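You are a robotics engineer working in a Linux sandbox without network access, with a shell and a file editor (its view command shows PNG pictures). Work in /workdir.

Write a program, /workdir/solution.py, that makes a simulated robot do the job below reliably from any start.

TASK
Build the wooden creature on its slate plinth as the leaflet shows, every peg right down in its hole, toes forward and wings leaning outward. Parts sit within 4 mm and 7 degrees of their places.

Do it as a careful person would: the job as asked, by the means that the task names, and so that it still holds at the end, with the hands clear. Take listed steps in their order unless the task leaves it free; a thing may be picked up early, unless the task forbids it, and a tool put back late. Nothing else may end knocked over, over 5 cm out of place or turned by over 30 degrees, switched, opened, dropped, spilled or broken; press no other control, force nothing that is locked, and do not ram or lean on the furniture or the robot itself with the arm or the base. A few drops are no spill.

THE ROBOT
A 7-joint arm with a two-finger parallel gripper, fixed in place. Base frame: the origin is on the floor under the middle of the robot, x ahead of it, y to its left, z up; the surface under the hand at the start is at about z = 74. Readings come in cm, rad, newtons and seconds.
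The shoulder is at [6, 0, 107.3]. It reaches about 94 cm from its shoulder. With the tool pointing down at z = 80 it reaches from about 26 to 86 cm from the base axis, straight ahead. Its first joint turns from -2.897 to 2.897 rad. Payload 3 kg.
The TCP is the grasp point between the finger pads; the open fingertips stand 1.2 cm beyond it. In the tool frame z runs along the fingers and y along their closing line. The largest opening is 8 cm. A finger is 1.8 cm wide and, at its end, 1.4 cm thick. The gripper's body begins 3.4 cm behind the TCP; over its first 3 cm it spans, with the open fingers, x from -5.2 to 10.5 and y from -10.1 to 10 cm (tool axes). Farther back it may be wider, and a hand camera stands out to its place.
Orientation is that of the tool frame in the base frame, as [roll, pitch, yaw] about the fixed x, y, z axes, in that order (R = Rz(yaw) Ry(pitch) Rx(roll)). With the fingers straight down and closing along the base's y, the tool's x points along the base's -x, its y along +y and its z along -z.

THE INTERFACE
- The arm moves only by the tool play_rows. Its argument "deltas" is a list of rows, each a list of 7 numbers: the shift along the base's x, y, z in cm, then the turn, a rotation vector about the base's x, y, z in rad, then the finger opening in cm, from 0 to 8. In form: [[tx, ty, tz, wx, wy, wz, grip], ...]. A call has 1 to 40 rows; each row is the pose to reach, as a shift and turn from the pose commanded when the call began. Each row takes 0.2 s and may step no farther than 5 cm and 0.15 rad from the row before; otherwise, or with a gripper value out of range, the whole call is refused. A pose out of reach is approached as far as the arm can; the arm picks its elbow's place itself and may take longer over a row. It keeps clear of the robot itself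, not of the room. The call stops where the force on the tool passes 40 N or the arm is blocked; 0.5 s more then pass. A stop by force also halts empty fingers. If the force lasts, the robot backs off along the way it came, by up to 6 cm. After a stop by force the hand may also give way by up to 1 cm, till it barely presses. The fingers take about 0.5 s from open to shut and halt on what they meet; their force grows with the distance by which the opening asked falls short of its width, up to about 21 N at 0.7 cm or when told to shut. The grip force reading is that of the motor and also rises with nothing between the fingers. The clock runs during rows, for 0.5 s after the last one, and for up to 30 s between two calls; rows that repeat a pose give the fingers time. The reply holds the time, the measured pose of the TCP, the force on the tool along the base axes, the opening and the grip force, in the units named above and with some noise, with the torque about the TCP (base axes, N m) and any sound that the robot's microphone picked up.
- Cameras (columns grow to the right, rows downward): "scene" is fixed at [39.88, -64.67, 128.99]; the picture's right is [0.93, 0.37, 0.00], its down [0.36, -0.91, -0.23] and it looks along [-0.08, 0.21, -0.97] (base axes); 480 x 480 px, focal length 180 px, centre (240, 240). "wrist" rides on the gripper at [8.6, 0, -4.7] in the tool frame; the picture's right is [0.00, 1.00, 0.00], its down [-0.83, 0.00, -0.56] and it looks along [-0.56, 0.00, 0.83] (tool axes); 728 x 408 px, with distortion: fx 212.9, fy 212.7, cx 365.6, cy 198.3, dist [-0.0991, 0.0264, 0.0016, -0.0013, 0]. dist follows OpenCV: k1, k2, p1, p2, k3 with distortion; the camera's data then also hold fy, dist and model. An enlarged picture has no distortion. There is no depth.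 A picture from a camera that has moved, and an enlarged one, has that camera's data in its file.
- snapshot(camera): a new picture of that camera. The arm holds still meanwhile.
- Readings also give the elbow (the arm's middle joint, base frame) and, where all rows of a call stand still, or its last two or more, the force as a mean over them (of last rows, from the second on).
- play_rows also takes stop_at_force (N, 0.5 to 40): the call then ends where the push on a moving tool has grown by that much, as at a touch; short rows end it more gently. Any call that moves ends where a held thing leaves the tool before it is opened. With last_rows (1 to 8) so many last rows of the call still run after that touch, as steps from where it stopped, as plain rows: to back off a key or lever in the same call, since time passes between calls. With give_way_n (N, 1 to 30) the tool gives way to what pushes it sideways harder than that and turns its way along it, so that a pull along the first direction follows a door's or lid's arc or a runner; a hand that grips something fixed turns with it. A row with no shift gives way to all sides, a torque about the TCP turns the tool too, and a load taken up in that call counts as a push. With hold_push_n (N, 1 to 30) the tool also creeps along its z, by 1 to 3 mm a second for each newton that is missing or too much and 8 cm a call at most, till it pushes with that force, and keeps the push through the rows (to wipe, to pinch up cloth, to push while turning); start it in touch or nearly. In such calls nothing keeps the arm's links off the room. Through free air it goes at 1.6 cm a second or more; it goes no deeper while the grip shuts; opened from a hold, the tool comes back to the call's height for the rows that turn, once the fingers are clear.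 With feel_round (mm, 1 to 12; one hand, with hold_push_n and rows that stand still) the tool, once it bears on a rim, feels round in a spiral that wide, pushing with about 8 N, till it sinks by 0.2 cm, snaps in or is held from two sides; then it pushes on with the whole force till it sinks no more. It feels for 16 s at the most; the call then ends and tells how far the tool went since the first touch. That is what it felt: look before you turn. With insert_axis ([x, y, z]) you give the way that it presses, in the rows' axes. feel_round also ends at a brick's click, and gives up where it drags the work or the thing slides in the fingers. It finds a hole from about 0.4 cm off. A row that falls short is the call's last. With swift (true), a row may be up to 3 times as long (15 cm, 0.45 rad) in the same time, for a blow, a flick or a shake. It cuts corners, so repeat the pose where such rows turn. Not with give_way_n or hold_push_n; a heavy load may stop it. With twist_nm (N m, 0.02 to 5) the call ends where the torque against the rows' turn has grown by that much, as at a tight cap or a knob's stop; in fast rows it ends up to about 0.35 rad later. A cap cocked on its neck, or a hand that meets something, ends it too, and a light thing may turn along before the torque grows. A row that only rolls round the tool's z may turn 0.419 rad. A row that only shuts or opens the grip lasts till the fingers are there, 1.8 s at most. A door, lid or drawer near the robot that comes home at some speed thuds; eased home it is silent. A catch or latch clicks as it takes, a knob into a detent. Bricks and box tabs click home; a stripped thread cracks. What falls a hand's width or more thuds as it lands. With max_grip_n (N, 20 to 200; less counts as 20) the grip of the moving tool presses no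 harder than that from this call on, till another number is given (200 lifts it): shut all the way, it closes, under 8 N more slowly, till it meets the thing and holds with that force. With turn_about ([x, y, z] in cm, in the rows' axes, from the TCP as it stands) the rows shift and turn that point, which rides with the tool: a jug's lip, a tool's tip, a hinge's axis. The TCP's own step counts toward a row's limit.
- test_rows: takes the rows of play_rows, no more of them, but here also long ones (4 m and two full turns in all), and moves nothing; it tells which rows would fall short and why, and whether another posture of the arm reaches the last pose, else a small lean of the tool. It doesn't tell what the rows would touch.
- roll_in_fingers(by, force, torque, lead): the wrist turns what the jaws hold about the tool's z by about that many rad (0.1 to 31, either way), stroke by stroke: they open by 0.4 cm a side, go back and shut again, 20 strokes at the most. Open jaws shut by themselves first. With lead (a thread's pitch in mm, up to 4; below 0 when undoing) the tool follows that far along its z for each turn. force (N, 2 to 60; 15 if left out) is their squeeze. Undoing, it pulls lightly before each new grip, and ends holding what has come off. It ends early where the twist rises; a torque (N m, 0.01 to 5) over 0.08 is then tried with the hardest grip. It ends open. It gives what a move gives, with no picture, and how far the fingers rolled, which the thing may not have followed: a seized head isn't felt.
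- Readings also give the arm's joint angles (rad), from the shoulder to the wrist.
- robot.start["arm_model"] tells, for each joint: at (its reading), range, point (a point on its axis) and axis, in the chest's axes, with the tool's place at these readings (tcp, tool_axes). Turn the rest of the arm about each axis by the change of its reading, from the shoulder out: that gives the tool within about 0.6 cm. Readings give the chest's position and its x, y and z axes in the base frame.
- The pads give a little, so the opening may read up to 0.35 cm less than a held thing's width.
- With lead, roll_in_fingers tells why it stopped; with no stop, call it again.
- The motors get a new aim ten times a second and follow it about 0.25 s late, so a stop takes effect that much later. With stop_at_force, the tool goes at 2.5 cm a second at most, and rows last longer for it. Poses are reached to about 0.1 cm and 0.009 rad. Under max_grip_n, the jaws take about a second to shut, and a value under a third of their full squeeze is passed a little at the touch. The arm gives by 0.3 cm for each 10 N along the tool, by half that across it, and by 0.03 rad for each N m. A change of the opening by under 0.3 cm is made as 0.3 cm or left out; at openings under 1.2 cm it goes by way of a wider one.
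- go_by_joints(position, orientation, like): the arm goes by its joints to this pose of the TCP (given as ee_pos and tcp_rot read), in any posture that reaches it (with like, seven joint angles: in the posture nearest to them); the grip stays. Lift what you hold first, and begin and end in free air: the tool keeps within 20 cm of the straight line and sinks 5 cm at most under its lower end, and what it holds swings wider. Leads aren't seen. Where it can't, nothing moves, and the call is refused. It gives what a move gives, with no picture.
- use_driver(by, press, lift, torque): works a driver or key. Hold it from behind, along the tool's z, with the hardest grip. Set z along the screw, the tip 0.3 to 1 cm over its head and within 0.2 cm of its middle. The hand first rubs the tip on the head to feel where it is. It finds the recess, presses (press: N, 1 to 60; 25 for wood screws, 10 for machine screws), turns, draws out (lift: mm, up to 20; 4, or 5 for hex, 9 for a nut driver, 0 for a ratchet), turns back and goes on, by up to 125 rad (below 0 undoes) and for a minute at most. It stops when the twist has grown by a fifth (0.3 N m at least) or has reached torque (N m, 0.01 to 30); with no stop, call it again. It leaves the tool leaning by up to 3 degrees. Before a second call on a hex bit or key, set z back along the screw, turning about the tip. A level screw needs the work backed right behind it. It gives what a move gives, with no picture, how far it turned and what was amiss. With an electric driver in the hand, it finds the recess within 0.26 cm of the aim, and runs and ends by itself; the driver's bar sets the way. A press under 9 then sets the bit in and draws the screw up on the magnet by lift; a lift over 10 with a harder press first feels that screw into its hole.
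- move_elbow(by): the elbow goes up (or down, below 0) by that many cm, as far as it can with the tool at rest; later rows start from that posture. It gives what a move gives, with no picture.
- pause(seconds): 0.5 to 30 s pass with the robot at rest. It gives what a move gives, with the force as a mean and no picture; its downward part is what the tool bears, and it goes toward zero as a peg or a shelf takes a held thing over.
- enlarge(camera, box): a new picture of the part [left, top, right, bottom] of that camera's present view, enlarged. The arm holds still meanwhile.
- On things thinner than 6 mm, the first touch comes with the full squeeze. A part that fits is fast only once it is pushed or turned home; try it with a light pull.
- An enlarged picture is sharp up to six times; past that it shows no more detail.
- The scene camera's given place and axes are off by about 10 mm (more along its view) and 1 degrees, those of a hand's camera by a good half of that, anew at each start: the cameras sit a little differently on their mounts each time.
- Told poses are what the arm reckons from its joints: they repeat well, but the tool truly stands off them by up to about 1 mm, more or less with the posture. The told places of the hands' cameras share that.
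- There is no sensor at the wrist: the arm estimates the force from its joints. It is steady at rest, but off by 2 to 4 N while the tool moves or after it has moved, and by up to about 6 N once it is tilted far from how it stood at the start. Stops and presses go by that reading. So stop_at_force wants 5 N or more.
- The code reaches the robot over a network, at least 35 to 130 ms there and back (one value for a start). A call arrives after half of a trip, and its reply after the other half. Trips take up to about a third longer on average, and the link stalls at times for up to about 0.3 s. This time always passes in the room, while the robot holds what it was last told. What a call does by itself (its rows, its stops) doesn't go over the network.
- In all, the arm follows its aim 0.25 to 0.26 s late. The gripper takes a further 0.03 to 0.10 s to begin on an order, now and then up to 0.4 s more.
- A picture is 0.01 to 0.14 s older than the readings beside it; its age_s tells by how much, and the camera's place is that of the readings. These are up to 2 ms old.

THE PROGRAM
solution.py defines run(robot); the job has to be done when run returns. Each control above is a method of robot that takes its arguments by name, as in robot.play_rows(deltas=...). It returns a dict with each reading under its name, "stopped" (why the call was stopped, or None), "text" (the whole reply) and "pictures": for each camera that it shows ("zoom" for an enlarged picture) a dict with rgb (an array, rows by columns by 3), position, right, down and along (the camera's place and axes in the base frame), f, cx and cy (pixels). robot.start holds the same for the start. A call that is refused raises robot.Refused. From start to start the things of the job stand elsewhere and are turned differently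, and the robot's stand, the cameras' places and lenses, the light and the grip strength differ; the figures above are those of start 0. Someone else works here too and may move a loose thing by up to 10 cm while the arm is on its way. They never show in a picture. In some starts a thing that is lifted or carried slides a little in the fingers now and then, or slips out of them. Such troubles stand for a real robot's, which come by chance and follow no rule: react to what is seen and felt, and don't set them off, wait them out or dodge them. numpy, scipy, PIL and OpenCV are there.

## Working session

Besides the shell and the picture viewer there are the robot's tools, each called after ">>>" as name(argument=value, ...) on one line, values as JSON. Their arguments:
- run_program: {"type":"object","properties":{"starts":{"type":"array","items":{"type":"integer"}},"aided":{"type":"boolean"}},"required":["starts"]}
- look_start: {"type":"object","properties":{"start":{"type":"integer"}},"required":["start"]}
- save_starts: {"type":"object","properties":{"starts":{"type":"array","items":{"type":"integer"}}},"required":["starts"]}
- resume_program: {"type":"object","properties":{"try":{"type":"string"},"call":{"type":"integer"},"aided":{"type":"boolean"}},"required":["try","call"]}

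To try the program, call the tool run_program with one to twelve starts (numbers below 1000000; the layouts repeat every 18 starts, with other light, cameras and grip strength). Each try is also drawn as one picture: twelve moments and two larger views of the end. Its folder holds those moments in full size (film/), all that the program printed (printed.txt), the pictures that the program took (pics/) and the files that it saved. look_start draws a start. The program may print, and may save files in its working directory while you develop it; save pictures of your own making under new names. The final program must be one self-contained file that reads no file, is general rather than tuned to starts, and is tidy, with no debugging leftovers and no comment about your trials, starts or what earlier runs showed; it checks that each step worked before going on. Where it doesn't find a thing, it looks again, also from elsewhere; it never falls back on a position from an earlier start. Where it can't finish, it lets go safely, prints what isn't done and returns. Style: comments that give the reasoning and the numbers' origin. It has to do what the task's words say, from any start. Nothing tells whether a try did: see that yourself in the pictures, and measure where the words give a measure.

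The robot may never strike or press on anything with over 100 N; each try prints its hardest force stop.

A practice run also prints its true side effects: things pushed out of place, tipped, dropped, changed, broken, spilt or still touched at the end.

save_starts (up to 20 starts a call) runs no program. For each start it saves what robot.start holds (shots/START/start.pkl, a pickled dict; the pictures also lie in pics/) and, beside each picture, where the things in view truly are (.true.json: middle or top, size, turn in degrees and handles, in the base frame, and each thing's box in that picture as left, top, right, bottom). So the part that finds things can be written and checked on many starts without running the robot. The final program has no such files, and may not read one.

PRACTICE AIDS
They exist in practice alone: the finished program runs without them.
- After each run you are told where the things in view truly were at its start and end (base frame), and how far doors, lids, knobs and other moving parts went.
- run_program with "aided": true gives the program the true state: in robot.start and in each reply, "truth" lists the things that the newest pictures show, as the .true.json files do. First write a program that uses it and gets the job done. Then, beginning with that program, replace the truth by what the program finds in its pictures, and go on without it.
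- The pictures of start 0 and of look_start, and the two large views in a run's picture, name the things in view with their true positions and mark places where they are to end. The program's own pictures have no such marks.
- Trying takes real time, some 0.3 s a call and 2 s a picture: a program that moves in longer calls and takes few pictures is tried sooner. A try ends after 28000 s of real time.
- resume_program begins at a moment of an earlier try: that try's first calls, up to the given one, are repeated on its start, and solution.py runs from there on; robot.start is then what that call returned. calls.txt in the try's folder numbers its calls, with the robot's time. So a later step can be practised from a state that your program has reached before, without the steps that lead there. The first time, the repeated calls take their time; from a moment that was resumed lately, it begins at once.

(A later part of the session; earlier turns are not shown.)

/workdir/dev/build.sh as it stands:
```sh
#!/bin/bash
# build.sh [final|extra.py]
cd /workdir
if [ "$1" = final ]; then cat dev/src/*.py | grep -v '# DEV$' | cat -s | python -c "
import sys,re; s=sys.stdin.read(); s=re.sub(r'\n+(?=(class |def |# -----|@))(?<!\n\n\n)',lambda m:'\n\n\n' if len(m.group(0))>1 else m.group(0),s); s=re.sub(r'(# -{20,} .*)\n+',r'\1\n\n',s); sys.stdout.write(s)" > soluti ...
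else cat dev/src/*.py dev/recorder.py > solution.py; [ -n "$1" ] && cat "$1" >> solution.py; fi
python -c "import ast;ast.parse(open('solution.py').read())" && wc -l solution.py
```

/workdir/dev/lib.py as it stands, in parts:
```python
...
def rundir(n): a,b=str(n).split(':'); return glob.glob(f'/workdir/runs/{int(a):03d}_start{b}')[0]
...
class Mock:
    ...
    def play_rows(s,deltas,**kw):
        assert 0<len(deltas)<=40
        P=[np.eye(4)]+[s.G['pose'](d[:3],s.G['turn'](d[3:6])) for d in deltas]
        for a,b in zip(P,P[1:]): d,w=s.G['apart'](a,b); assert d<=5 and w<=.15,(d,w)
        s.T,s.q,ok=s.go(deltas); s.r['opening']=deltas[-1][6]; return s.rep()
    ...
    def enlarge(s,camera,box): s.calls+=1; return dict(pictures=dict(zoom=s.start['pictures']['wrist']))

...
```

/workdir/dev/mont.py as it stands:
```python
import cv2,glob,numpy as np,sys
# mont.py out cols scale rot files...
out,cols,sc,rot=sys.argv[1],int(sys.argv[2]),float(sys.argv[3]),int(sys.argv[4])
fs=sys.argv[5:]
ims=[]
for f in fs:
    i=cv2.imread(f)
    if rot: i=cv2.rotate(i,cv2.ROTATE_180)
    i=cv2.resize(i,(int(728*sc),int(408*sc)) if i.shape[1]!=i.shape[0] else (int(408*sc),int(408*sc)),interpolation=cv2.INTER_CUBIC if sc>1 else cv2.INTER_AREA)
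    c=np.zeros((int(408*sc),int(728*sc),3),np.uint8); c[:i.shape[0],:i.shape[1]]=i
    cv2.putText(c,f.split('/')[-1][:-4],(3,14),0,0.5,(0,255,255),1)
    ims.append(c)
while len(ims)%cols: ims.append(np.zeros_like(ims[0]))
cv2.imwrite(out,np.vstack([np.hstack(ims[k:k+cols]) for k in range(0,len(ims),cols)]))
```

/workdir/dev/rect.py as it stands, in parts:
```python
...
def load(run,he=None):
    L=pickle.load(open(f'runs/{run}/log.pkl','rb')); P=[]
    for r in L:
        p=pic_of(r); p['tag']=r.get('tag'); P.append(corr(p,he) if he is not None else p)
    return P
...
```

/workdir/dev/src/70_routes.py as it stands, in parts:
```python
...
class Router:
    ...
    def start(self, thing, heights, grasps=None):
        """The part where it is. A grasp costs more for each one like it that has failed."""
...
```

```bash
cd /workdir/dev && cat calls.py showcalls.py d3.py; awk -F'[][]' '$2>=560 && $2<=596' ../runs/021_start23/log.txt | cut -c1-200; python calls.py 21:23 580 596 | cut -c1-260; echo; awk -F'[][]' '$2>=462 && $2<=486' ../runs/021_start17/log.txt | cut -c1-200; python calls.py 21:17 474 486 | cut -c1-260
```

```text
# calls.py RUN:START from to
from lib import *
from scipy.spatial.transform import Rotation as Ro
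L=pickle.load(open(rundir(sys.argv[1])+'/rec.pkl','rb')); last=None
for k,(n,kw,r) in enumerate(L):
    if isinstance(r,str): print(k,n,'REFUSED',r); continue
    if int(sys.argv[2])<=k<=int(sys.argv[3]):
        if n=='play_rows':
            d=np.array(kw['deltas'][-1]); got=np.r_[np.array(r['ee_pos'])-last['ee_pos'],(Ro.from_euler('xyz',r['tcp_rot'])*Ro.from_euler('xyz',last['tcp_rot']).inv()).as_rotvec()]
            print(k,len(kw['deltas']),{a:b for a,b in kw.items() if a!='deltas'} or '',d[:3].round(2),d[3:6],'err',(got-d[:6])[:3].round(2),(got-d[:6])[3:],'F',r['wrist_force'],'op',r['opening'],(r['stopped'] or '')[:30])
            if len(sys.argv)>4: print(r['text'].split('chest axes')[-1][60:])
        else: print(k,n)
    if r.get('ee_pos') is not None: last=r
# showcalls.py RUN:START call... : montage of the pictures of those calls
from lib import *
L=pickle.load(open(rundir(sys.argv[1])+'/rec.pkl','rb')); ims=[]
for k in sys.argv[2:]:
    r=L[int(k)][2]
    for p in r['pictures'].values():
        im=cv2.imdecode(p['rgb'],1)[...,::-1].copy(); cv2.putText(im,k,(5,25),0,.8,(0,255,255),2); ims.append(im)
sheet(ims,h=310)
from lib import *
G=src(); globals().update(G)
b=at_call(G,sys.argv[1],int(sys.argv[2])); w=b.shop; arm=w.arm; K=arm.kinematics
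print('q',arm.q,'T',arm.T)
p,R,points,axes=K.forward(arm.q[None]); print(points[0])
fore=(points[:, None, 4] + (K.FOREARM * (K.back, K.left)) @ axes[:, 4:6])[0]; wrist=(p[:, None] - np.array([[17], [21], [25]]) * R[:, None, :, 2])[0]
print(np.vstack([fore,wrist]))
for t in w.things():
    S=carry(t.T,t.shape.skin(.4)); d=np.linalg.norm(S[:,None]-np.vstack([fore,wrist])[None],axis=2)
    L=carry(inverse(arm.T),S); hd=np.min([(L@pl[:,:3].T+pl[:,3]).max(1) for pl in HAND.planes],0)
    fd=np.min([(carry(inverse(F),L)@pl[:,:3].T+pl[:,3]).max(1) for pl in FINGER.planes for F in finger_poses(arm.opening)],0)
    if d.min()<11 or hd.min()<4 or fd.min()<2: print(t.shape.name,'ball',d.min().round(1),d.min(0).argmin(),'hand',hd.min().round(2),L[hd.argmin()],'finger',fd.min().round(2),L[fd.argmin()])
[562]   at grasp ([-0.04, -0.03, 0.01], [0.001, 0.003, -0.005]) [0.2 0.6 1.5]
[563]   shut 4.1 4.24 [0.2 0.6 1.5]
[565]   in hand 0.97 ([0.03, -0.06, -0.04], [-0.023, 0.003, -0.037]) 4.1
[568]   in hand 0.95 ([-0.02, -0.01, -0.06], [0.004, -0.005, 0.003]) 4.1
[568]   bearer 1.0 ([0.02, -0.02, 0.08], [0.0, -0.0, -0.0])
[569]   over hole ([0.01, 0.0, 2.09], [0.004, -0.004, -0.002]) [-0.1  1.6  2.3]
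[570]   down ([-0.01, -0.02, 0.06], [-0.001, 0.002, -0.003]) [1.4 1.2 4.1] 
[571]   in hand 0.96 ([-0.07, 0.02, 0.03], [-0.003, 0.0, -0.008]) 4.08
[571]   seen ([-0.03, 0.05, 0.06], [-0.004, 0.001, 0.005])
[572]   opened 5.8 [1.1 0.9 2.2]
[582]     elbow [0.39 0.39 0.06] [0.03 0.  ] 
[585] inspect left wing 3 [('left wing', 0.93), ('right wing', 0.18)]
[585]   moved by ([-0.01, -0.03, -0.02], [-0.008, -0.019, -0.005]) [76.18 33.54 79.55]
[585] MOVE left wing 5.4 p0 w0.6 g1.4 t33/34 c1.0/0.5 body
[590]   before grasp 0.86 ([0.02, 0.01, -0.02], [0.002, 0.004, -0.001])
[593]   at grasp ([0.01, -0.03, 0.02], [-0.003, -0.005, 0.006]) [ 1.3  0.  -0.1]
[594]     !! heard: thud, thud
[594]   shut 4.64 0.58 [ 1.8 -0.4 -0.3]
[594] TROUBLE the fingers did not close on the left wing as they should
[595]     !! heard: thud
580 16  [5.77 9.8  2.04] [ 0.007 -0.     1.569] err [ 0.05 -0.12 -0.01] [-0.002  0.     0.002] F [0.2, -0.8, -0.3] op 5.8 
581 move_elbow
582 test_rows
583 2  [-0.06  0.12 -0.02] [-0.     0.002  0.   ] err [ 0.    0.07 -0.02] [-0.001 -0.001 -0.   ] F [0.7, -0.7, -0.2] op 5.8 
584 enlarge
585 2  [0. 0. 0.] [0. 0. 0.] err [0.   0.   0.01] [ 0.002 -0.001 -0.   ] F [0.8, -0.6, -0.3] op 2.18 
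586 test_rows
587 25  [-4.49 -5.07 -7.32] [-0.115  1.22  -2.513] err [-0.08  0.03 -0.  ] [ 0.005 -0.002 -0.006] F [0.9, 0.8, -0.1] op 2.18 
588 3  [-0.19 -0.34 -0.43] [-0.026  0.101 -0.127] err [ 0.07  0.02 -0.03] [0.003 0.002 0.002] F [-0.2, 0.4, 0.1] op 2.18 
589 enlarge
590 2 {'stop_at_force': 7} [-0.31  0.47 -0.81] [-0.004 -0.002 -0.002] err [ 0.02 -0.04  0.04] [ 0.005 -0.     0.003] F [0.3, -0.2, 0.6] op 2.18 
591 7 {'stop_at_force': 7} [-0.52  1.01 -1.72] [-0.005  0.    -0.003] err [-0.03  0.04  0.02] [-0.007 -0.001 -0.006] F [1.3, -0.1, 0.0] op 2.18 
592 1  [ 0.02 -0.03 -0.01] [0. 0. 0.] err [-0.02  0.01 -0.01] [0.    0.001 0.   ] F [1.3, 0.0, -0.1] op 2.18 
593 2  [0. 0. 0.] [0. 0. 0.] err [1.11 0.49 0.68] [-0.002 -0.013 -0.071] F [1.8, -0.4, -0.3] op 4.64 stopped in row 1: the force on
594 2  [0. 0. 0.] [0. 0. 0.] err [ 0.15 -0.16  0.09] [ 0.005 -0.008  0.001] F [0.9, -0.7, -0.7] op 5.64 
595 8 {'stop_at_force': 15} [ 0.58 -1.5   2.53] [0. 0. 0.] err [-0.02 -0.01  0.09] [0. 0. 0.] F [1.7, 0.0, -0.8] op 5.64 
596 test_rows

[462]     elbow [0.25 0.25 0.01] [0.11 0.  ] 
[468]     elbow [0.27 0.27 0.  ] [0.03 0.  ] 
[469] inspect tail 3 [('tail', 0.86)]
[469]   moved by ([0.03, 0.05, -0.03], [0.002, -0.01, 0.001]) [74.91 -8.83 79.59]
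[469] MOVE tail 4.4 p3 w1.2 g1.8 t0/0 c0.1/0.1 body
[473]   before grasp 0.96 ([-0.03, -0.01, -0.04], [0.004, 0.002, -0.002])
[479]   at grasp ([0.02, 0.03, 0.02], [0.002, 0.0, 0.002]) [-0.7 -1.4 -0.6]
[480]   shut 1.19 1.2 [ 5.  -3.   0.1]
[481] TROUBLE the tail did not come up freely
[484] TROUBLE the arm was stopped on its way (None)
474 7 {'stop_at_force': 7} [-0.    0.01 -2.  ] [ 0.002  0.002 -0.005] err [-0.01 -0.05 -0.05] [ 0.     0.002 -0.002] F [-0.7, -2.4, -0.8] op 2.84 
475 1  [0.01 0.04 0.03] [0. 0. 0.] err [-0.01 -0.04 -0.  ] [0. 0. 0.] F [-0.6, -2.5, -1.0] op 2.84 
476 1  [0.01 0.04 0.01] [0. 0. 0.] err [ 0.03  0.03 -0.01] [0. 0. 0.] F [-1.0, -1.4, -0.5] op 2.84 
477 1  [-0.02 -0.02  0.01] [0. 0. 0.] err [ 0.02  0.02 -0.01] [0. 0. 0.] F [-0.6, -1.6, -0.7] op 2.84 
478 1  [-0.02 -0.02  0.01] [0. 0. 0.] err [ 0.02  0.02 -0.01] [0. 0. 0.] F [-0.7, -1.4, -0.6] op 2.84 
479 2  [0. 0. 0.] [0. 0. 0.] err [ 0.2 -0.2  0.3] [-0.003 -0.006 -0.003] F [5.0, -3.0, 0.1] op 1.19 
480 9 {'stop_at_force': 20} [-0.    0.01  2.6 ] [0. 0. 0.] err [-0.47  0.06 -0.95] [-0.002 -0.005  0.008] F [-3.1, -3.1, -14.5] op 1.22 
481 9 {'stop_at_force': 20} [0.  0.  2.6] [0. 0. 0.] err [0.04 0.47 0.26] [0.007 0.    0.009] F [-4.1, 5.3, -15.4] op 1.45 
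482 test_rows
483 23  [-32.29 -13.21  -2.48] [ 0.002  0.01  -0.422] err [ 0.3  -0.67  0.74] [-0.001 -0.008 -0.032] F [3.5, -10.8, -8.9] op 1.35 
484 9 {'stop_at_force': 20} [0.  0.  2.6] [0. 0. 0.] err [-0.14  0.41 -0.35] [ 0.006 -0.004  0.004] F [-0.5, 2.8, -15.3] op 1.49 
485 test_rows
486 3  [-0.16  0.26 -2.99] [-0.003  0.011  0.003] err [ 0.23 -0.52  0.46] [-0.008 -0.    -0.005] F [3.8, -10.8, -7.8] op 1.35 
```

```bash
cd /workdir/dev && python - <<'E'
from lib import *
for run,ks in (('21:23',(592,593,594)),('21:17',(478,479,480))):
    L=pickle.load(open(rundir(run)+'/rec.pkl','rb'))
    for k in ks: print(run,k,L[k][2]['text'][:900].replace('\n',' | '),'\n')
    del L
E
grep -n -E "^(59[1-5]|47[89]|48[01])\b" ../runs/021_start23/calls.txt | head; python showcalls.py 21:23 567 570 584 589 && cp t.png t1.png && python showcalls.py 21:17 468 472 && python mont.py t2.png 1 1 0 t1.png t.png
```

```text
21:23 592 t: 766.4 | ee_pos: [76.46, 31.68, 81.48] | tcp_rot: [-2.814, -0.475, 1.405] | wrist_force: [1.3, 0.0, -0.1] | ft_torque: [-0.06, 0.26, 0.23] | opening: 2.18 | gripper_force: 0.1 | joint angles: [0.243, 1.185, 0.115, 0.883, 0.482, 1.227, 1.749] | elbow: [37.2, 8.71, 111.6] | joints allow a turn about the tool's z of: [0.349, -5.76] | chest position: [0.01, -0.0, 107.3] | chest axes: [[1.0, 0.0, 0.0], [0.0, 1.0, 0.0], [0.0, 0.0, 1.0]] 

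21:23 593 t: 767.3 | ee_pos: [77.57, 32.17, 82.16] | tcp_rot: [-2.829, -0.476, 1.341] | wrist_force: [1.8, -0.4, -0.3] | mean force: [3.29, 3.08, 1.92] | ft_torque: [-0.04, 0.43, 0.25] | opening: 4.64 | gripper_force: 0.0 | joint angles: [0.258, 1.189, 0.094, 0.864, 0.513, 1.194, 1.803] | elbow: [37.09, 9.0, 111.5] | joints allow a turn about the tool's z of: [0.349, -5.76] | chest position: [0.01, 0.02, 107.3] | chest axes: [[1.0, 0.0001, 0.0], [-0.0001, 1.0, -0.0001], [0.0, 0.0001, 1.0]] | heard: thud, thud | stops so far: 1, the hardest at 210 N | stopped in row 1: the force on the tool passed its limit at 210 N (the readings are from after the stop); the commanded pose is now the measured one 

21:23 594 t: 768.4 | ee_pos: [77.72, 32.01, 82.25] | tcp_rot: [-2.836, -0.483, 1.345] | wrist_force: [0.9, -0.7, -0.7] | mean force: [0.99, -0.38, -0.61] | ft_torque: [0.15, 0.29, 0.14] | opening: 5.64 | gripper_force: 0.0 | joint angles: [0.255, 1.187, 0.096, 0.867, 0.515, 1.19, 1.792] | elbow: [37.1, 8.91, 111.48] | joints allow a turn about the tool's z of: [0.349, -5.76] | chest position: [0.01, -0.0, 107.3] | chest axes: [[1.0, 0.0, 0.0], [0.0, 1.0, 0.0], [0.0, 0.0, 1.0]] | heard: thud | stops so far: 1, the hardest at 210 N 

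21:17 478 t: 613.3 | ee_pos: [74.94, -10.11, 81.65] | tcp_rot: [-3.141, 0.002, 1.567] | wrist_force: [-0.7, -1.4, -0.6] | ft_torque: [0.16, 0.05, 0.06] | opening: 2.84 | gripper_force: 0.0 | joint angles: [-0.178, 0.78, 0.04, 1.587, -0.042, 0.777, 1.454] | elbow: [33.72, -4.69, 124.01] | joints allow a turn about the tool's z of: [1.047, -5.585] | chest position: [0.02, 0.0, 107.3] | chest axes: [[1.0, 0.0, 0.0], [0.0, 1.0, 0.0], [0.0, 0.0, 1.0]] 

21:17 479 t: 614.5 | ee_pos: [75.14, -10.31, 81.95] | tcp_rot: [3.136, 0.005, 1.564] | wrist_force: [5.0, -3.0, 0.1] | mean force: [3.72, -2.89, 0.51] | ft_torque: [-0.08, 0.02, 0.09] | opening: 1.19 | gripper_force: 31.8 | joint angles: [-0.178, 0.778, 0.037, 1.581, -0.044, 0.777, 1.457] | elbow: [33.72, -4.69, 124.01] | joints allow a turn about the tool's z of: [1.047, -5.585] | chest position: [0.03, -0.01, 107.3] | chest axes: [[1.0, 0.0, -0.0001], [0.0, 1.0, 0.0001], [0.0001, -0.0001, 1.0]] 

21:17 480 t: 616.8 | ee_pos: [74.67, -10.24, 83.6] | tcp_rot: [3.131, 0.007, 1.572] | wrist_force: [-3.1, -3.1, -14.5] | ft_torque: [-0.05, -0.74, 0.19] | opening: 1.22 | gripper_force: 31.9 | joint angles: [-0.178, 0.731, 0.037, 1.618, -0.042, 0.782, 1.449] | elbow: [32.9, -4.5, 125.28] | joints allow a turn about the tool's z of: [1.047, -5.585] | chest position: [0.05, -0.01, 107.3] | chest axes: [[1.0, 0.0, -0.0003], [0.0, 1.0, 0.0001], [0.0003, -0.0001, 1.0]] 

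478:478 604.7 s play_rows
479:479 605.6 s move_elbow
480:480 605.6 s enlarge
481:481 605.9 s test_rows
591:591 765.7 s play_rows
592:592 766.4 s play_rows
593:593 767.3 s play_rows
594:594 768.4 s play_rows
595:595 770.6 s play_rows
```

View /workdir/dev/t2.png

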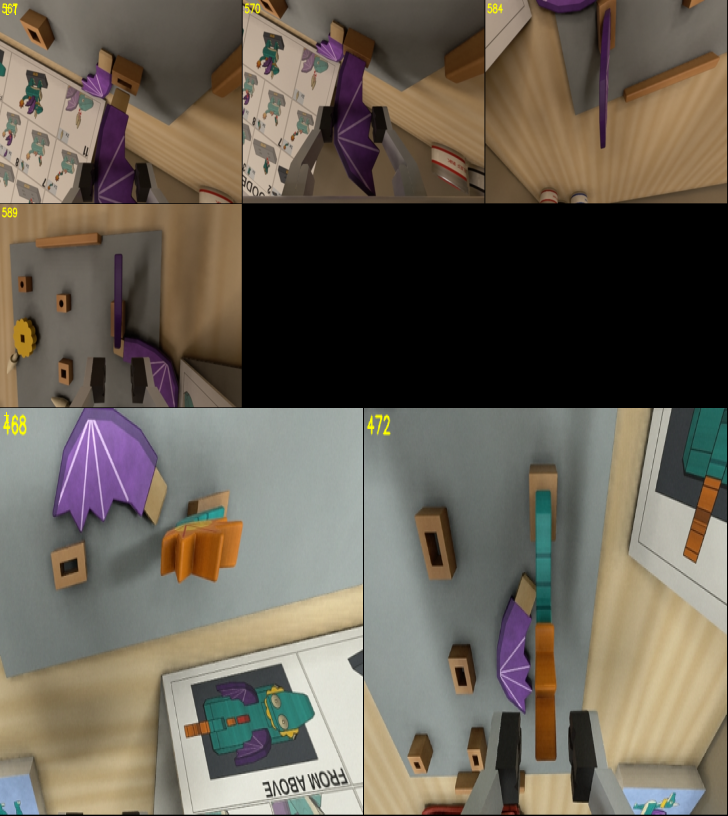

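```bash
cd /workdir && cat dev/resume.py; cat > solution.py <<'E'
def run(robot):
    def show(tag, r): print(tag, r['t'], r['ee_pos'], r['tcp_rot'], r['wrist_force'], r['opening'], r['gripper_force'], (r['stopped'] or '')[:70])
    show('start', robot.start)
    show('shut', robot.play_rows(deltas=[[0,0,0,0,0,0,0]]*2))
    show('up', robot.play_rows(deltas=[[0,0,.3*k,0,0,0,0] for k in range(1,9)], stop_at_force=20))
E
```

```text
# resume.py RUN:START CALL [extra.py]: builds a solution.py that goes on from the last snapshot at or before CALL
from lib import *
import base64,zlib,os
d=rundir(sys.argv[1]); L=pickle.load(open(d+'/rec.pkl','rb')); S=pickle.load(open(d+'/states.pkl','rb')); call=max(k for k in S if k<=int(sys.argv[2]))
last=next(r for n,kw,r in L[call::-1] if not isinstance(r,str) and r.get('ee_pos') is not None and n!='test_rows')
start=dict(L[0][2]); start['pictures']={k:dict(p,rgb=None) for k,p in start['pictures'].items()}
st=dict(call=call,state=S[call],start=start,last={k:last[k] for k in ('ee_pos','tcp_rot','joint angles','wrist_force','opening','stopped')})
open('/tmp/extra.py','w').write(f"\nSTATE = pickle.loads(zlib.decompress(base64.b64decode({base64.b64encode(zlib.compress(pickle.dumps(st)))!r})))\n"+(open(sys.argv[3]).read() if len(sys.argv)>3 else ''))
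os.system('/workdir/dev/build.sh /tmp/extra.py'); print('resume at call',call,'of',d)
```

>>> resume_program(try="021_start23", call=592)

```text
start 23: the program ran to its end; ended at 768 s after 2 calls; force stops 2, the hardest at 304 N; side effects: model near wing is still touched; picture: runs/022_start23/film.png
truly, at the start (base frame, cm): slim front leg middle [79.6, 17.9, 75.3], turned 69.0 degrees; slim front leg middle [70.2, 26.8, 75.3], turned 64.0 degrees; big hind leg middle [79.1, -4.7, 78.0], turned 104.0 degrees; big hind leg middle [73.1, 3.0, 78.0], turned 67.0 degrees; creature body middle [56.0, -18.5, 77.1], turned -90.0 degrees; creature neck middle [61.9, 33.4, 75.8], turned -143.0 degrees; plumed tail middle [75.0, -13.8, 79.7], turned -90.0 degrees; red crest middle [65.0, -30.1, 77.1], turned -90.0 degrees; orange crest middle [56.0, -30.5, 76.6], turned -90.0 degrees; left wing middle [81.7, -25.0, 74.6], turned -142.0 degrees; right wing middle [78.9, 26.1, 74.8], turned -94.0 degrees; yellow ruff middle [56.0, 27.5, 75.9], turned -90.0 degrees; creature head middle [47.6, 3.7, 75.9], turned 27.0 degrees; cream horn middle [51.1, 22.9, 75.3], turned -43.0 degrees; cream horn middle [63.9, 19.4, 75.3], turned -99.0 degrees; slate plinth middle [58.5, 2.0, 75.9], turned -90.0 degrees
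truly, at the end (base frame, cm): slim front leg middle [58.3, 5.9, 79.4], turned -94.0 degrees; slim front leg middle [61.3, 5.6, 79.4], turned -94.0 degrees; big hind leg middle [57.7, -1.7, 79.4], turned -94.0 degrees; big hind leg middle [60.7, -1.9, 79.4], turned -94.0 degrees; creature body middle [69.5, -1.1, 77.1], turned -108.0 degrees; creature neck middle [70.5, -40.0, 75.2], turned 51.0 degrees; plumed tail middle [67.2, -8.5, 82.8], turned -108.0 degrees; left wing middle [78.1, 35.1, 79.5], turned 91.0 degrees; right wing middle [85.8, 18.7, 79.4], turned 81.0 degrees; yellow ruff middle [44.0, 23.5, 74.4], turned -60.0 degrees; creature head middle [41.0, 8.6, 75.7], turned 15.0 degrees; cream horn middle [47.4, 17.0, 74.7], turned 110.0 degrees; creature leaflet middle [93.5, 7.0, 87.3], turned -90.0 degrees; model parts board middle [68.4, 3.3, 75.2], turned -89.0 degrees; slate plinth middle [59.5, 1.7, 75.9], turned -94.0 degrees
start 766.4 [76.45, 31.68, 81.47] [-2.813, -0.475, 1.405] [1.3, 0.0, -0.1] 2.18 0.1 
shut 767.3 [77.59, 32.18, 82.16] [-2.829, -0.477, 1.34] [1.8, -0.4, -0.3] 4.64 0.0 stopped in row 1: the force on the tool passed its limit at 210 N (the
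up 768.2 [78.08, 31.51, 83.03] [-2.843, -0.482, 1.352] [-3.2, -5.3, 4.7] 1.1 0.0 stopped in row 2: the force on the tool passed its limit at 304 N (the
```

```bash
cd /workdir && cat > solution.py <<'E'
def run(robot):
    def show(tag, r): print(tag, r['t'], r['ee_pos'], r['tcp_rot'], r['wrist_force'], r['ft_torque'], r['opening'], r['gripper_force'], (r['stopped'] or '')[:70]); return r['stopped']
    show('start', robot.start)
    robot.enlarge(camera='wrist', box=[264,150,464,350])
    for g in (1.8,1.5,1.2,0.9,0.6,0.3,0):
        if show(g, robot.play_rows(deltas=[[0,0,0,0,0,0,g]]*2)): break
        robot.enlarge(camera='wrist', box=[264,150,464,350])
E
```

```text
(no output)
```

>>> resume_program(try="021_start23", call=592)

```text
start 23: the program ran to its end; ended at 774 s after 15 calls; force stops 0; side effects: model near wing is still touched; picture: runs/023_start23/film.png
truly, at the start (base frame, cm): slim front leg middle [79.6, 17.9, 75.3], turned 69.0 degrees; slim front leg middle [70.2, 26.8, 75.3], turned 64.0 degrees; big hind leg middle [79.1, -4.7, 78.0], turned 104.0 degrees; big hind leg middle [73.1, 3.0, 78.0], turned 67.0 degrees; creature body middle [56.0, -18.5, 77.1], turned -90.0 degrees; creature neck middle [61.9, 33.4, 75.8], turned -143.0 degrees; plumed tail middle [75.0, -13.8, 79.7], turned -90.0 degrees; red crest middle [65.0, -30.1, 77.1], turned -90.0 degrees; orange crest middle [56.0, -30.5, 76.6], turned -90.0 degrees; left wing middle [81.7, -25.0, 74.6], turned -142.0 degrees; right wing middle [78.9, 26.1, 74.8], turned -94.0 degrees; yellow ruff middle [56.0, 27.5, 75.9], turned -90.0 degrees; creature head middle [47.6, 3.7, 75.9], turned 27.0 degrees; cream horn middle [51.1, 22.9, 75.3],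 turned -43.0 degrees; cream horn middle [63.9, 19.4, 75.3], turned -99.0 degrees; slate plinth middle [58.5, 2.0, 75.9], turned -90.0 degrees
truly, at the end (base frame, cm): slim front leg middle [57.0, 6.1, 79.4], turned -90.0 degrees; big hind leg middle [57.0, -1.4, 79.4], turned -90.0 degrees; creature body middle [58.5, 2.0, 84.3], turned -90.0 degrees; creature neck middle [58.5, 7.0, 88.5], turned -90.0 degrees; plumed tail middle [58.5, -5.6, 90.0], turned -90.0 degrees; left wing middle [76.2, 33.6, 79.5], turned 90.0 degrees; right wing middle [78.9, 26.1, 74.8], turned -94.0 degrees; yellow ruff middle [56.0, 27.5, 75.9], turned -90.0 degrees; creature head middle [41.0, 8.6, 75.7], turned 15.0 degrees; cream horn middle [51.1, 22.9, 75.3], turned -43.0 degrees; cream horn middle [63.9, 19.4, 75.3], turned -99.0 degrees; creature leaflet middle [93.5, 7.0, 87.3], turned -90.0 degrees; model parts board middle [66.0, 2.0, 75.2], turned -90.0 degrees; slate plinth middle [58.5, 2.0, 75.9], turned -90.0 degrees
start 766.4 [76.45, 31.68, 81.47] [-2.813, -0.475, 1.405] [1.3, 0.0, -0.1] [-0.06, 0.26, 0.23] 2.18 0.1 
1.8 767.4 [76.46, 31.68, 81.48] [-2.813, -0.475, 1.405] [1.3, 0.0, -0.1] [-0.04, 0.24, 0.2] 1.78 0.1 
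1.5 768.4 [76.46, 31.68, 81.48] [-2.813, -0.475, 1.405] [1.3, 0.0, -0.1] [-0.06, 0.26, 0.23] 1.48 0.0 
1.2 769.5 [76.46, 31.68, 81.48] [-2.813, -0.475, 1.405] [1.3, 0.1, -0.1] [-0.06, 0.25, 0.21] 1.2 0.2 
0.9 770.7 [76.46, 31.68, 81.48] [-2.813, -0.475, 1.405] [1.2, 0.0, -0.1] [-0.05, 0.26, 0.22] 1.0 0.0 
0.6 771.9 [76.46, 31.68, 81.48] [-2.813, -0.475, 1.405] [1.3, 0.1, -0.1] [-0.07, 0.25, 0.23] 0.6 0.2 
0.3 773.4 [76.46, 31.68, 81.48] [-2.819, -0.475, 1.412] [1.2, 0.0, -0.2] [-0.05, 0.21, 0.27] 0.58 19.7 
0 774.4 [76.46, 31.68, 81.48] [-2.819, -0.475, 1.412] [1.2, 0.0, -0.2] [-0.04, 0.25, 0.23] 0.58 32.8
```

```bash
cd /workdir && cat > /tmp/close.py <<'E'
import numpy as np
from scipy.spatial.transform import Rotation as Ro
def run(robot):
    rng=np.random.default_rng(1); p0=np.array(robot.start['ee_pos']); R0=Ro.from_euler('xyz',robot.start['tcp_rot']); r=robot.start; op=r['opening']
    def rows(g,n=2,**k): return robot.play_rows(deltas=[[0,0,0,0,0,0,g]]*n,**k)
    for mode in MODES:
        out=[]
        for k in range(N):
            a=r; t0=r['t']
            if mode=='slow': r=rows(0,max_grip_n=20); t1=r['t']; g=r['gripper_force']; r=r if r['stopped'] else rows(0,max_grip_n=200)
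            if mode=='two': r=rows(W-0.2); t1=r['t']; g=r['gripper_force']; r=r if r['stopped'] else rows(0)
            if mode=='fast': r=rows(0); t1=r['t']; g=r['gripper_force']
            out.append(round(float(np.linalg.norm(np.array(r['ee_pos'])-a['ee_pos'])),2))
            if k==0: print(mode,round(t1-t0,1),g,r['gripper_force'],r['opening'])
            if r['stopped'] or out[-1]>.25: print(mode,out,r['stopped'],r['wrist_force']); return
            r=rows(op)
            p=p0+R0.apply(rng.normal(0,1,3)*(.15,.05,.15)); R=R0*Ro.from_rotvec(rng.normal(0,.008,3))
            r=robot.play_rows(deltas=[[*map(float,p-r['ee_pos']),*map(float,(R*Ro.from_euler('xyz',r['tcp_rot']).inv()).as_rotvec()),op]]*2)
        print(mode,out)
E
(echo "MODES=['slow','two','fast']; N=25; W=0.58"; cat /tmp/close.py) > solution.py
```

```text
(no output)
```

>>> resume_program(try="021_start23", call=592)

```text
start 23: the program ran to its end; ended at 1096 s after 275 calls; force stops 0; side effects: none; picture: runs/024_start23/film.png
truly, at the start (base frame, cm): slim front leg middle [79.6, 17.9, 75.3], turned 69.0 degrees; slim front leg middle [70.2, 26.8, 75.3], turned 64.0 degrees; big hind leg middle [79.1, -4.7, 78.0], turned 104.0 degrees; big hind leg middle [73.1, 3.0, 78.0], turned 67.0 degrees; creature body middle [56.0, -18.5, 77.1], turned -90.0 degrees; creature neck middle [61.9, 33.4, 75.8], turned -143.0 degrees; plumed tail middle [75.0, -13.8, 79.7], turned -90.0 degrees; red crest middle [65.0, -30.1, 77.1], turned -90.0 degrees; orange crest middle [56.0, -30.5, 76.6], turned -90.0 degrees; left wing middle [81.7, -25.0, 74.6], turned -142.0 degrees; right wing middle [78.9, 26.1, 74.8], turned -94.0 degrees; yellow ruff middle [56.0,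 27.5, 75.9], turned -90.0 degrees; creature head middle [47.6, 3.7, 75.9], turned 27.0 degrees; cream horn middle [51.1, 22.9, 75.3], turned -43.0 degrees; cream horn middle [63.9, 19.4, 75.3], turned -99.0 degrees; slate plinth middle [58.5, 2.0, 75.9], turned -90.0 degrees
truly, at the end (base frame, cm): slim front leg middle [57.0, 6.2, 79.4], turned -90.0 degrees; big hind leg middle [57.0, -1.4, 79.4], turned -90.0 degrees; creature body middle [58.5, 2.0, 84.3], turned -90.0 degrees; creature neck middle [58.5, 7.0, 88.5], turned -90.0 degrees; plumed tail middle [58.5, -5.6, 90.0], turned -90.0 degrees; left wing middle [76.2, 33.6, 79.5], turned 90.0 degrees; right wing middle [79.0, 26.1, 74.8], turned -94.0 degrees; yellow ruff middle [56.3, 27.6, 75.9], turned -90.0 degrees; creature head middle [41.0, 8.6, 75.7], turned 15.0 degrees; cream horn middle [51.3, 23.0, 75.3], turned -43.0 degrees; cream horn middle [64.0, 19.5, 75.3], turned -99.0 degrees; creature leaflet middle [93.5, 7.0, 87.3], turned -90.0 degrees; model parts board middle [66.0, 2.0, 75.2], turned -90.0 degrees; slate plinth middle [58.5, 2.0, 75.9], turned -90.0 degrees
slow 1.8 19.6 32.9 0.58
slow [0.07, 0.04, 0.08, 0.1, 0.08, 0.05, 0.18, 0.12, 0.09, 0.01, 0.03, 0.06, 0.04, 0.02, 0.08, 0.07, 0.03, 0.06, 0.02, 0.09, 0.11, 0.11, 0.07, 0.01, 0.06]
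two 1.4 19.7 33.0 0.58
two [0.09, 0.05, 0.02, 0.09, 0.03, 0.03, 0.07, 0.08, 0.09, 0.09, 0.11, 0.04, 0.03, 0.04, 0.07, 0.1, 0.04, 0.05, 0.18, 0.06, 0.08, 0.03, 0.09, 0.05, 0.09]
fast 1.2 33.4 33.4 0.58
fast [0.06, 0.02, 0.02, 0.03, 0.06, 0.13, 0.03, 0.11, 0.03, 0.1, 0.03, 0.08, 0.06, 0.06, 0.05, 0.04, 0.01, 0.02, 0.05, 0.01, 0.01, 0.01, 0.12, 0.09, 0.02]
```

```bash
cd /workdir && cat > solution.py <<'E'
def run(robot):
    def show(tag, r): print(tag, r['t'], r['ee_pos'], r['wrist_force'], r['opening'], r['gripper_force'], (r['stopped'] or '')[:70]); return r['stopped']
    show('pause', robot.pause(seconds=3.3))
    for k in range(30):
        if show('shut', robot.play_rows(deltas=[[0,0,0,0,0,0,0]]*2)) if k < 2 else robot.play_rows(deltas=[[0,0,0,0,0,0,0]]*2)['stopped']: print('stopped', k); break
        robot.play_rows(deltas=[[0,0,0,0,0,0,2.18]]*2)
E
```

```text
(no output)
```

>>> resume_program(try="021_start23", call=592)

```text
start 23: the program ran to its end; ended at 839 s after 61 calls; force stops 0; side effects: none; picture: runs/025_start23/film.png
truly, at the start (base frame, cm): slim front leg middle [79.6, 17.9, 75.3], turned 69.0 degrees; slim front leg middle [70.2, 26.8, 75.3], turned 64.0 degrees; big hind leg middle [79.1, -4.7, 78.0], turned 104.0 degrees; big hind leg middle [73.1, 3.0, 78.0], turned 67.0 degrees; creature body middle [56.0, -18.5, 77.1], turned -90.0 degrees; creature neck middle [61.9, 33.4, 75.8], turned -143.0 degrees; plumed tail middle [75.0, -13.8, 79.7], turned -90.0 degrees; red crest middle [65.0, -30.1, 77.1], turned -90.0 degrees; orange crest middle [56.0, -30.5, 76.6], turned -90.0 degrees; left wing middle [81.7, -25.0, 74.6], turned -142.0 degrees; right wing middle [78.9, 26.1, 74.8], turned -94.0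 degrees; yellow ruff middle [56.0, 27.5, 75.9], turned -90.0 degrees; creature head middle [47.6, 3.7, 75.9], turned 27.0 degrees; cream horn middle [51.1, 22.9, 75.3], turned -43.0 degrees; cream horn middle [63.9, 19.4, 75.3], turned -99.0 degrees; slate plinth middle [58.5, 2.0, 75.9], turned -90.0 degrees
truly, at the end (base frame, cm): slim front leg middle [57.0, 6.2, 79.4], turned -90.0 degrees; big hind leg middle [57.0, -1.4, 79.4], turned -90.0 degrees; creature body middle [58.5, 2.0, 84.3], turned -90.0 degrees; creature neck middle [58.5, 7.0, 88.5], turned -90.0 degrees; plumed tail middle [58.5, -5.6, 90.0], turned -90.0 degrees; left wing middle [76.2, 33.5, 79.5], turned 90.0 degrees; right wing middle [79.0, 26.1, 74.8], turned -94.0 degrees; yellow ruff middle [56.0, 27.5, 75.9], turned -90.0 degrees; creature head middle [41.0, 8.6, 75.7], turned 15.0 degrees; cream horn middle [51.1, 22.9, 75.3], turned -43.0 degrees; cream horn middle [63.9, 19.4, 75.3], turned -99.0 degrees; creature leaflet middle [93.5, 7.0, 87.3], turned -90.0 degrees; model parts board middle [66.0, 2.0, 75.2], turned -90.0 degrees; slate plinth middle [58.5, 2.0, 75.9], turned -90.0 degrees
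pause 770.3 [76.46, 31.68, 81.48] [1.2, 0.0, -0.1] 2.18 0.1 
shut 771.4 [76.46, 31.68, 81.48] [1.0, -0.2, -0.2] 0.58 32.9 
shut 773.7 [76.46, 31.68, 81.48] [1.1, 0.3, -0.3] 0.58 32.7
```

```bash
cd /workdir && cat > /tmp/close.py <<'E'
import numpy as np
from scipy.spatial.transform import Rotation as Ro
def run(robot):
    rng=np.random.default_rng(2); p0=np.array(robot.start['ee_pos']); R0=Ro.from_euler('xyz',robot.start['tcp_rot']); r=robot.start; op=r['opening']
    def rows(g,n=2,**k): return robot.play_rows(deltas=[[0,0,0,0,0,0,g]]*n,**k)
    for mode in MODES:
        out=[]
        for k in range(N):
            a=r
            if mode=='slow': r=rows(0,max_grip_n=20); r=r if r['stopped'] else rows(0,max_grip_n=200)
            if mode=='two': r=rows(W-0.2); r=r if r['stopped'] else rows(0)
            if mode=='fast': r=rows(0)
            d=R0.inv().apply(np.array(r['ee_pos'])-a['ee_pos']); out.append(np.hypot(d[0],d[2]))
            if r['stopped'] or out[-1]>.12 or 'heard' in r['text']: print(mode,k,d.round(2),(r['stopped'] or '')[:70],r['wrist_force'],r['opening'],'heard' in r['text'])
            if r['stopped']: return
            r=rows(op)
            p=p0+R0.apply(rng.normal(0,1,3)*(.1,.03,.1)); R=R0*Ro.from_rotvec(rng.normal(0,.005,3))
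            r=robot.play_rows(deltas=[[*map(float,p-r['ee_pos']),*map(float,(R*Ro.from_euler('xyz',r['tcp_rot']).inv()).as_rotvec()),op]])
        print(mode,np.percentile(out,[50,90,99,100]).round(2))
E
(echo "MODES=['slow','fast']; N=400; W=0.58"; cat /tmp/close.py) > solution.py
```

```text
(no output)
```

>>> resume_program(try="021_start23", call=592)

```text
start 23: the program ran to its end; ended at 3986 s after 2800 calls; force stops 0; side effects: none; picture: runs/026_start23/film.png
truly, at the start (base frame, cm): slim front leg middle [79.6, 17.9, 75.3], turned 69.0 degrees; slim front leg middle [70.2, 26.8, 75.3], turned 64.0 degrees; big hind leg middle [79.1, -4.7, 78.0], turned 104.0 degrees; big hind leg middle [73.1, 3.0, 78.0], turned 67.0 degrees; creature body middle [56.0, -18.5, 77.1], turned -90.0 degrees; creature neck middle [61.9, 33.4, 75.8], turned -143.0 degrees; plumed tail middle [75.0, -13.8, 79.7], turned -90.0 degrees; red crest middle [65.0, -30.1, 77.1], turned -90.0 degrees; orange crest middle [56.0, -30.5, 76.6], turned -90.0 degrees; left wing middle [81.7, -25.0, 74.6], turned -142.0 degrees; right wing middle [78.9, 26.1, 74.8], turned -94.0 degrees; yellow ruff middle [56.0, 27.5, 75.9], turned -90.0 degrees; creature head middle [47.6, 3.7, 75.9], turned 27.0 degrees; cream horn middle [51.1, 22.9, 75.3], turned -43.0 degrees; cream horn middle [63.9, 19.4, 75.3], turned -99.0 degrees; slate plinth middle [58.5, 2.0, 75.9], turned -90.0 degrees
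truly, at the end (base frame, cm): slim front leg middle [56.7, 7.4, 79.5], turned -90.0 degrees; big hind leg middle [56.7, -0.3, 79.5], turned -90.0 degrees; creature body middle [58.1, 2.7, 84.8], turned -89.0 degrees; creature neck middle [58.0, 7.1, 89.6], turned -89.0 degrees; plumed tail middle [58.3, -5.6, 89.6], turned -89.0 degrees; left wing middle [76.2, 34.4, 79.5], turned 90.0 degrees; right wing middle [77.0, 26.3, 74.9], turned -101.0 degrees; yellow ruff middle [58.3, 32.0, 75.0], turned -92.0 degrees; creature head middle [41.0, 8.6, 75.7], turned 15.0 degrees; cream horn middle [47.1, 24.2, 74.7], turned -3.0 degrees; cream horn middle [62.3, 21.2, 75.3], turned -57.0 degrees; creature leaflet middle [93.5, 7.0, 87.3], turned -90.0 degrees; model parts board middle [66.2, 2.8, 75.2], turned -90.0 degrees; slate plinth middle [58.2, 3.4, 75.9], turned -90.0 degrees
slow 80 [ 0.09  0.06 -0.09]  [0.4, -1.3, -1.7] 0.58 False
slow 154 [-0.11  0.   -0.05]  [3.1, -1.8, -0.5] 0.58 False
slow 204 [ 0.08 -0.02 -0.09]  [0.2, 0.2, 1.8] 0.58 False
slow 210 [ 0.06  0.06 -0.11]  [4.2, 0.5, 1.2] 0.58 False
slow 268 [ 0.07  0.1  -0.1 ]  [1.8, -0.1, -0.5] 0.58 False
slow 293 [ 0.07 -0.06 -0.11]  [0.4, 0.1, 1.4] 0.58 False
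slow 343 [ 0.08 -0.02 -0.1 ]  [0.8, 0.3, 0.5] 0.58 False
slow [0.03 0.08 0.12 0.13]
fast 10 [ 0.11  0.07 -0.08]  [1.4, 1.3, 1.5] 0.58 False
fast 21 [-0.04  0.04 -0.17]  [1.2, -0.6, 0.4] 0.58 False
fast 24 [ 0.05 -0.01 -0.13]  [2.1, 0.7, -0.9] 0.58 False
fast 36 [ 0.13  0.04 -0.13]  [0.5, 0.5, 1.0] 0.58 False
fast 58 [ 0.05  0.02 -0.13]  [3.4, -0.4, 0.9] 0.58 False
fast 66 [ 0.07  0.   -0.14]  [2.5, 1.6, 1.2] 0.58 False
fast 76 [ 0.07  0.   -0.12]  [1.6, 0.0, 0.5] 0.58 False
fast 143 [ 0.03  0.06 -0.13]  [2.7, 0.1, 0.4] 0.58 False
fast 169 [-0.01  0.01  0.12]  [0.3, 0.1, -0.8] 0.58 False
fast 197 [ 0.05  0.   -0.13]  [2.7, -0.8, 0.1] 0.58 False
fast 231 [ 0.06  0.01 -0.16]  [3.8, 1.7, 0.0] 0.58 False
fast 239 [0.2  0.12 0.18]  [7.1, 6.5, 0.8] 0.58 False
fast 349 [ 0.08 -0.01 -0.1 ]  [2.2, 1.2, 0.0] 0.5 False
fast [0.03 0.08 0.16 0.27]
```

```bash
cd /workdir && (echo "MODES=['slow']; N=700; W=0.58"; sed 's/>.12/>.14/; s/default_rng(2)/default_rng(3)/' /tmp/close.py) > solution.py
```

```text
(no output)
```

>>> resume_program(try="021_start23", call=592)

```text
start 23: the program ran to its end; ended at 3915 s after 2800 calls; force stops 0; side effects: none; picture: runs/027_start23/film.png
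truly, at the start (base frame, cm): slim front leg middle [79.6, 17.9, 75.3], turned 69.0 degrees; slim front leg middle [70.2, 26.8, 75.3], turned 64.0 degrees; big hind leg middle [79.1, -4.7, 78.0], turned 104.0 degrees; big hind leg middle [73.1, 3.0, 78.0], turned 67.0 degrees; creature body middle [56.0, -18.5, 77.1], turned -90.0 degrees; creature neck middle [61.9, 33.4, 75.8], turned -143.0 degrees; plumed tail middle [75.0, -13.8, 79.7], turned -90.0 degrees; red crest middle [65.0, -30.1, 77.1], turned -90.0 degrees; orange crest middle [56.0, -30.5, 76.6], turned -90.0 degrees; left wing middle [81.7, -25.0, 74.6], turned -142.0 degrees; right wing middle [78.9, 26.1, 74.8], turned -94.0 degrees; yellow ruff middle [56.0, 27.5, 75.9], turned -90.0 degrees; creature head middle [47.6, 3.7, 75.9], turned 27.0 degrees; cream horn middle [51.1, 22.9, 75.3], turned -43.0 degrees; cream horn middle [63.9, 19.4, 75.3], turned -99.0 degrees; slate plinth middle [58.5, 2.0, 75.9], turned -90.0 degrees
truly, at the end (base frame, cm): slim front leg middle [55.9, 7.5, 79.4], turned -84.0 degrees; slim front leg middle [58.9, 7.8, 79.4], turned -85.0 degrees; big hind leg middle [56.6, 0.0, 79.4], turned -85.0 degrees; big hind leg middle [59.6, 0.3, 79.4], turned -84.0 degrees; creature body middle [47.5, 10.4, 76.8], turned -81.0 degrees; creature neck middle [40.3, 12.9, 75.2], turned -52.0 degrees; plumed tail middle [16.6, 5.0, 5.2], turned 169.0 degrees; left wing middle [80.9, 41.7, 79.5], turned 86.0 degrees; right wing middle [75.5, 29.9, 75.8], turned -87.0 degrees; yellow ruff middle [54.8, 29.6, 75.0], turned -80.0 degrees; creature head middle [41.0, 8.6, 75.7], turned 15.0 degrees; cream horn middle [48.6, 25.8, 74.7], turned -83.0 degrees; cream horn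 middle [64.4, 34.0, 75.3], turned 72.0 degrees; model parts board middle [68.7, 10.8, 75.2], turned -94.0 degrees; creature leaflet middle [94.0, 7.0, 87.3], turned -92.0 degrees; slate plinth middle [57.8, 3.5, 75.9], turned -84.0 degrees
slow 80 [-0.05  0.02 -0.13]  [1.0, -0.8, -1.8] 0.58 False
slow 81 [-0.    0.03  0.11]  [1.0, -0.8, -1.1] 0.0 True
slow 93 [0.08 0.01 0.13]  [0.5, -0.3, -1.3] 0.0 False
slow [0.02 0.07 0.12 0.15]
```

```bash
cd /workdir; ls -la --time-style=full-iso runs/026_start23 runs/027_start23 | cut -c30-; sed -n '905,925p' runs/027_start23/calls.txt
```

```text
096 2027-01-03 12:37:27.597967720 +0000 .
096 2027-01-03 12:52:49.734011804 +0000 ..
228 1970-01-01 00:00:00.000000000 +0000 calls.txt
096 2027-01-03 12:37:27.161967699 +0000 film
465 1970-01-01 00:00:00.000000000 +0000 film.png
193 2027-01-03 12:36:23.851202549 +0000 printed.txt
278 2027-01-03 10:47:45.299034214 +0000 solution.py



4096 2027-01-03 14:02:39.766212114 +0000 .
4096 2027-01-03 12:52:49.734011804 +0000 ..
9230 1970-01-01 00:00:00.000000000 +0000 calls.txt
4096 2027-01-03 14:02:39.558212104 +0000 film
7118 1970-01-01 00:00:00.000000000 +0000 film.png
 195 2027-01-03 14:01:16.494208133 +0000 printed.txt
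1271 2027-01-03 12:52:49.737563002 +0000 solution.py
905 1156.1 s play_rows
906 1157.0 s play_rows
907 1158.2 s play_rows
908 1158.9 s play_rows
909 1161.0 s play_rows
910 1161.9 s play_rows
911 1163.1 s play_rows
912 1163.8 s play_rows
913 1166.1 s play_rows
914 1167.0 s play_rows
915 1168.2 s play_rows
916 1169.2 s play_rows
917 1170.7 s play_rows
918 1171.7 s play_rows
919 1172.8 s play_rows
920 1173.6 s play_rows
921 1175.1 s play_rows
922 1176.1 s play_rows
923 1177.2 s play_rows
924 1178.0 s play_rows
925 1179.5 s play_rows
```

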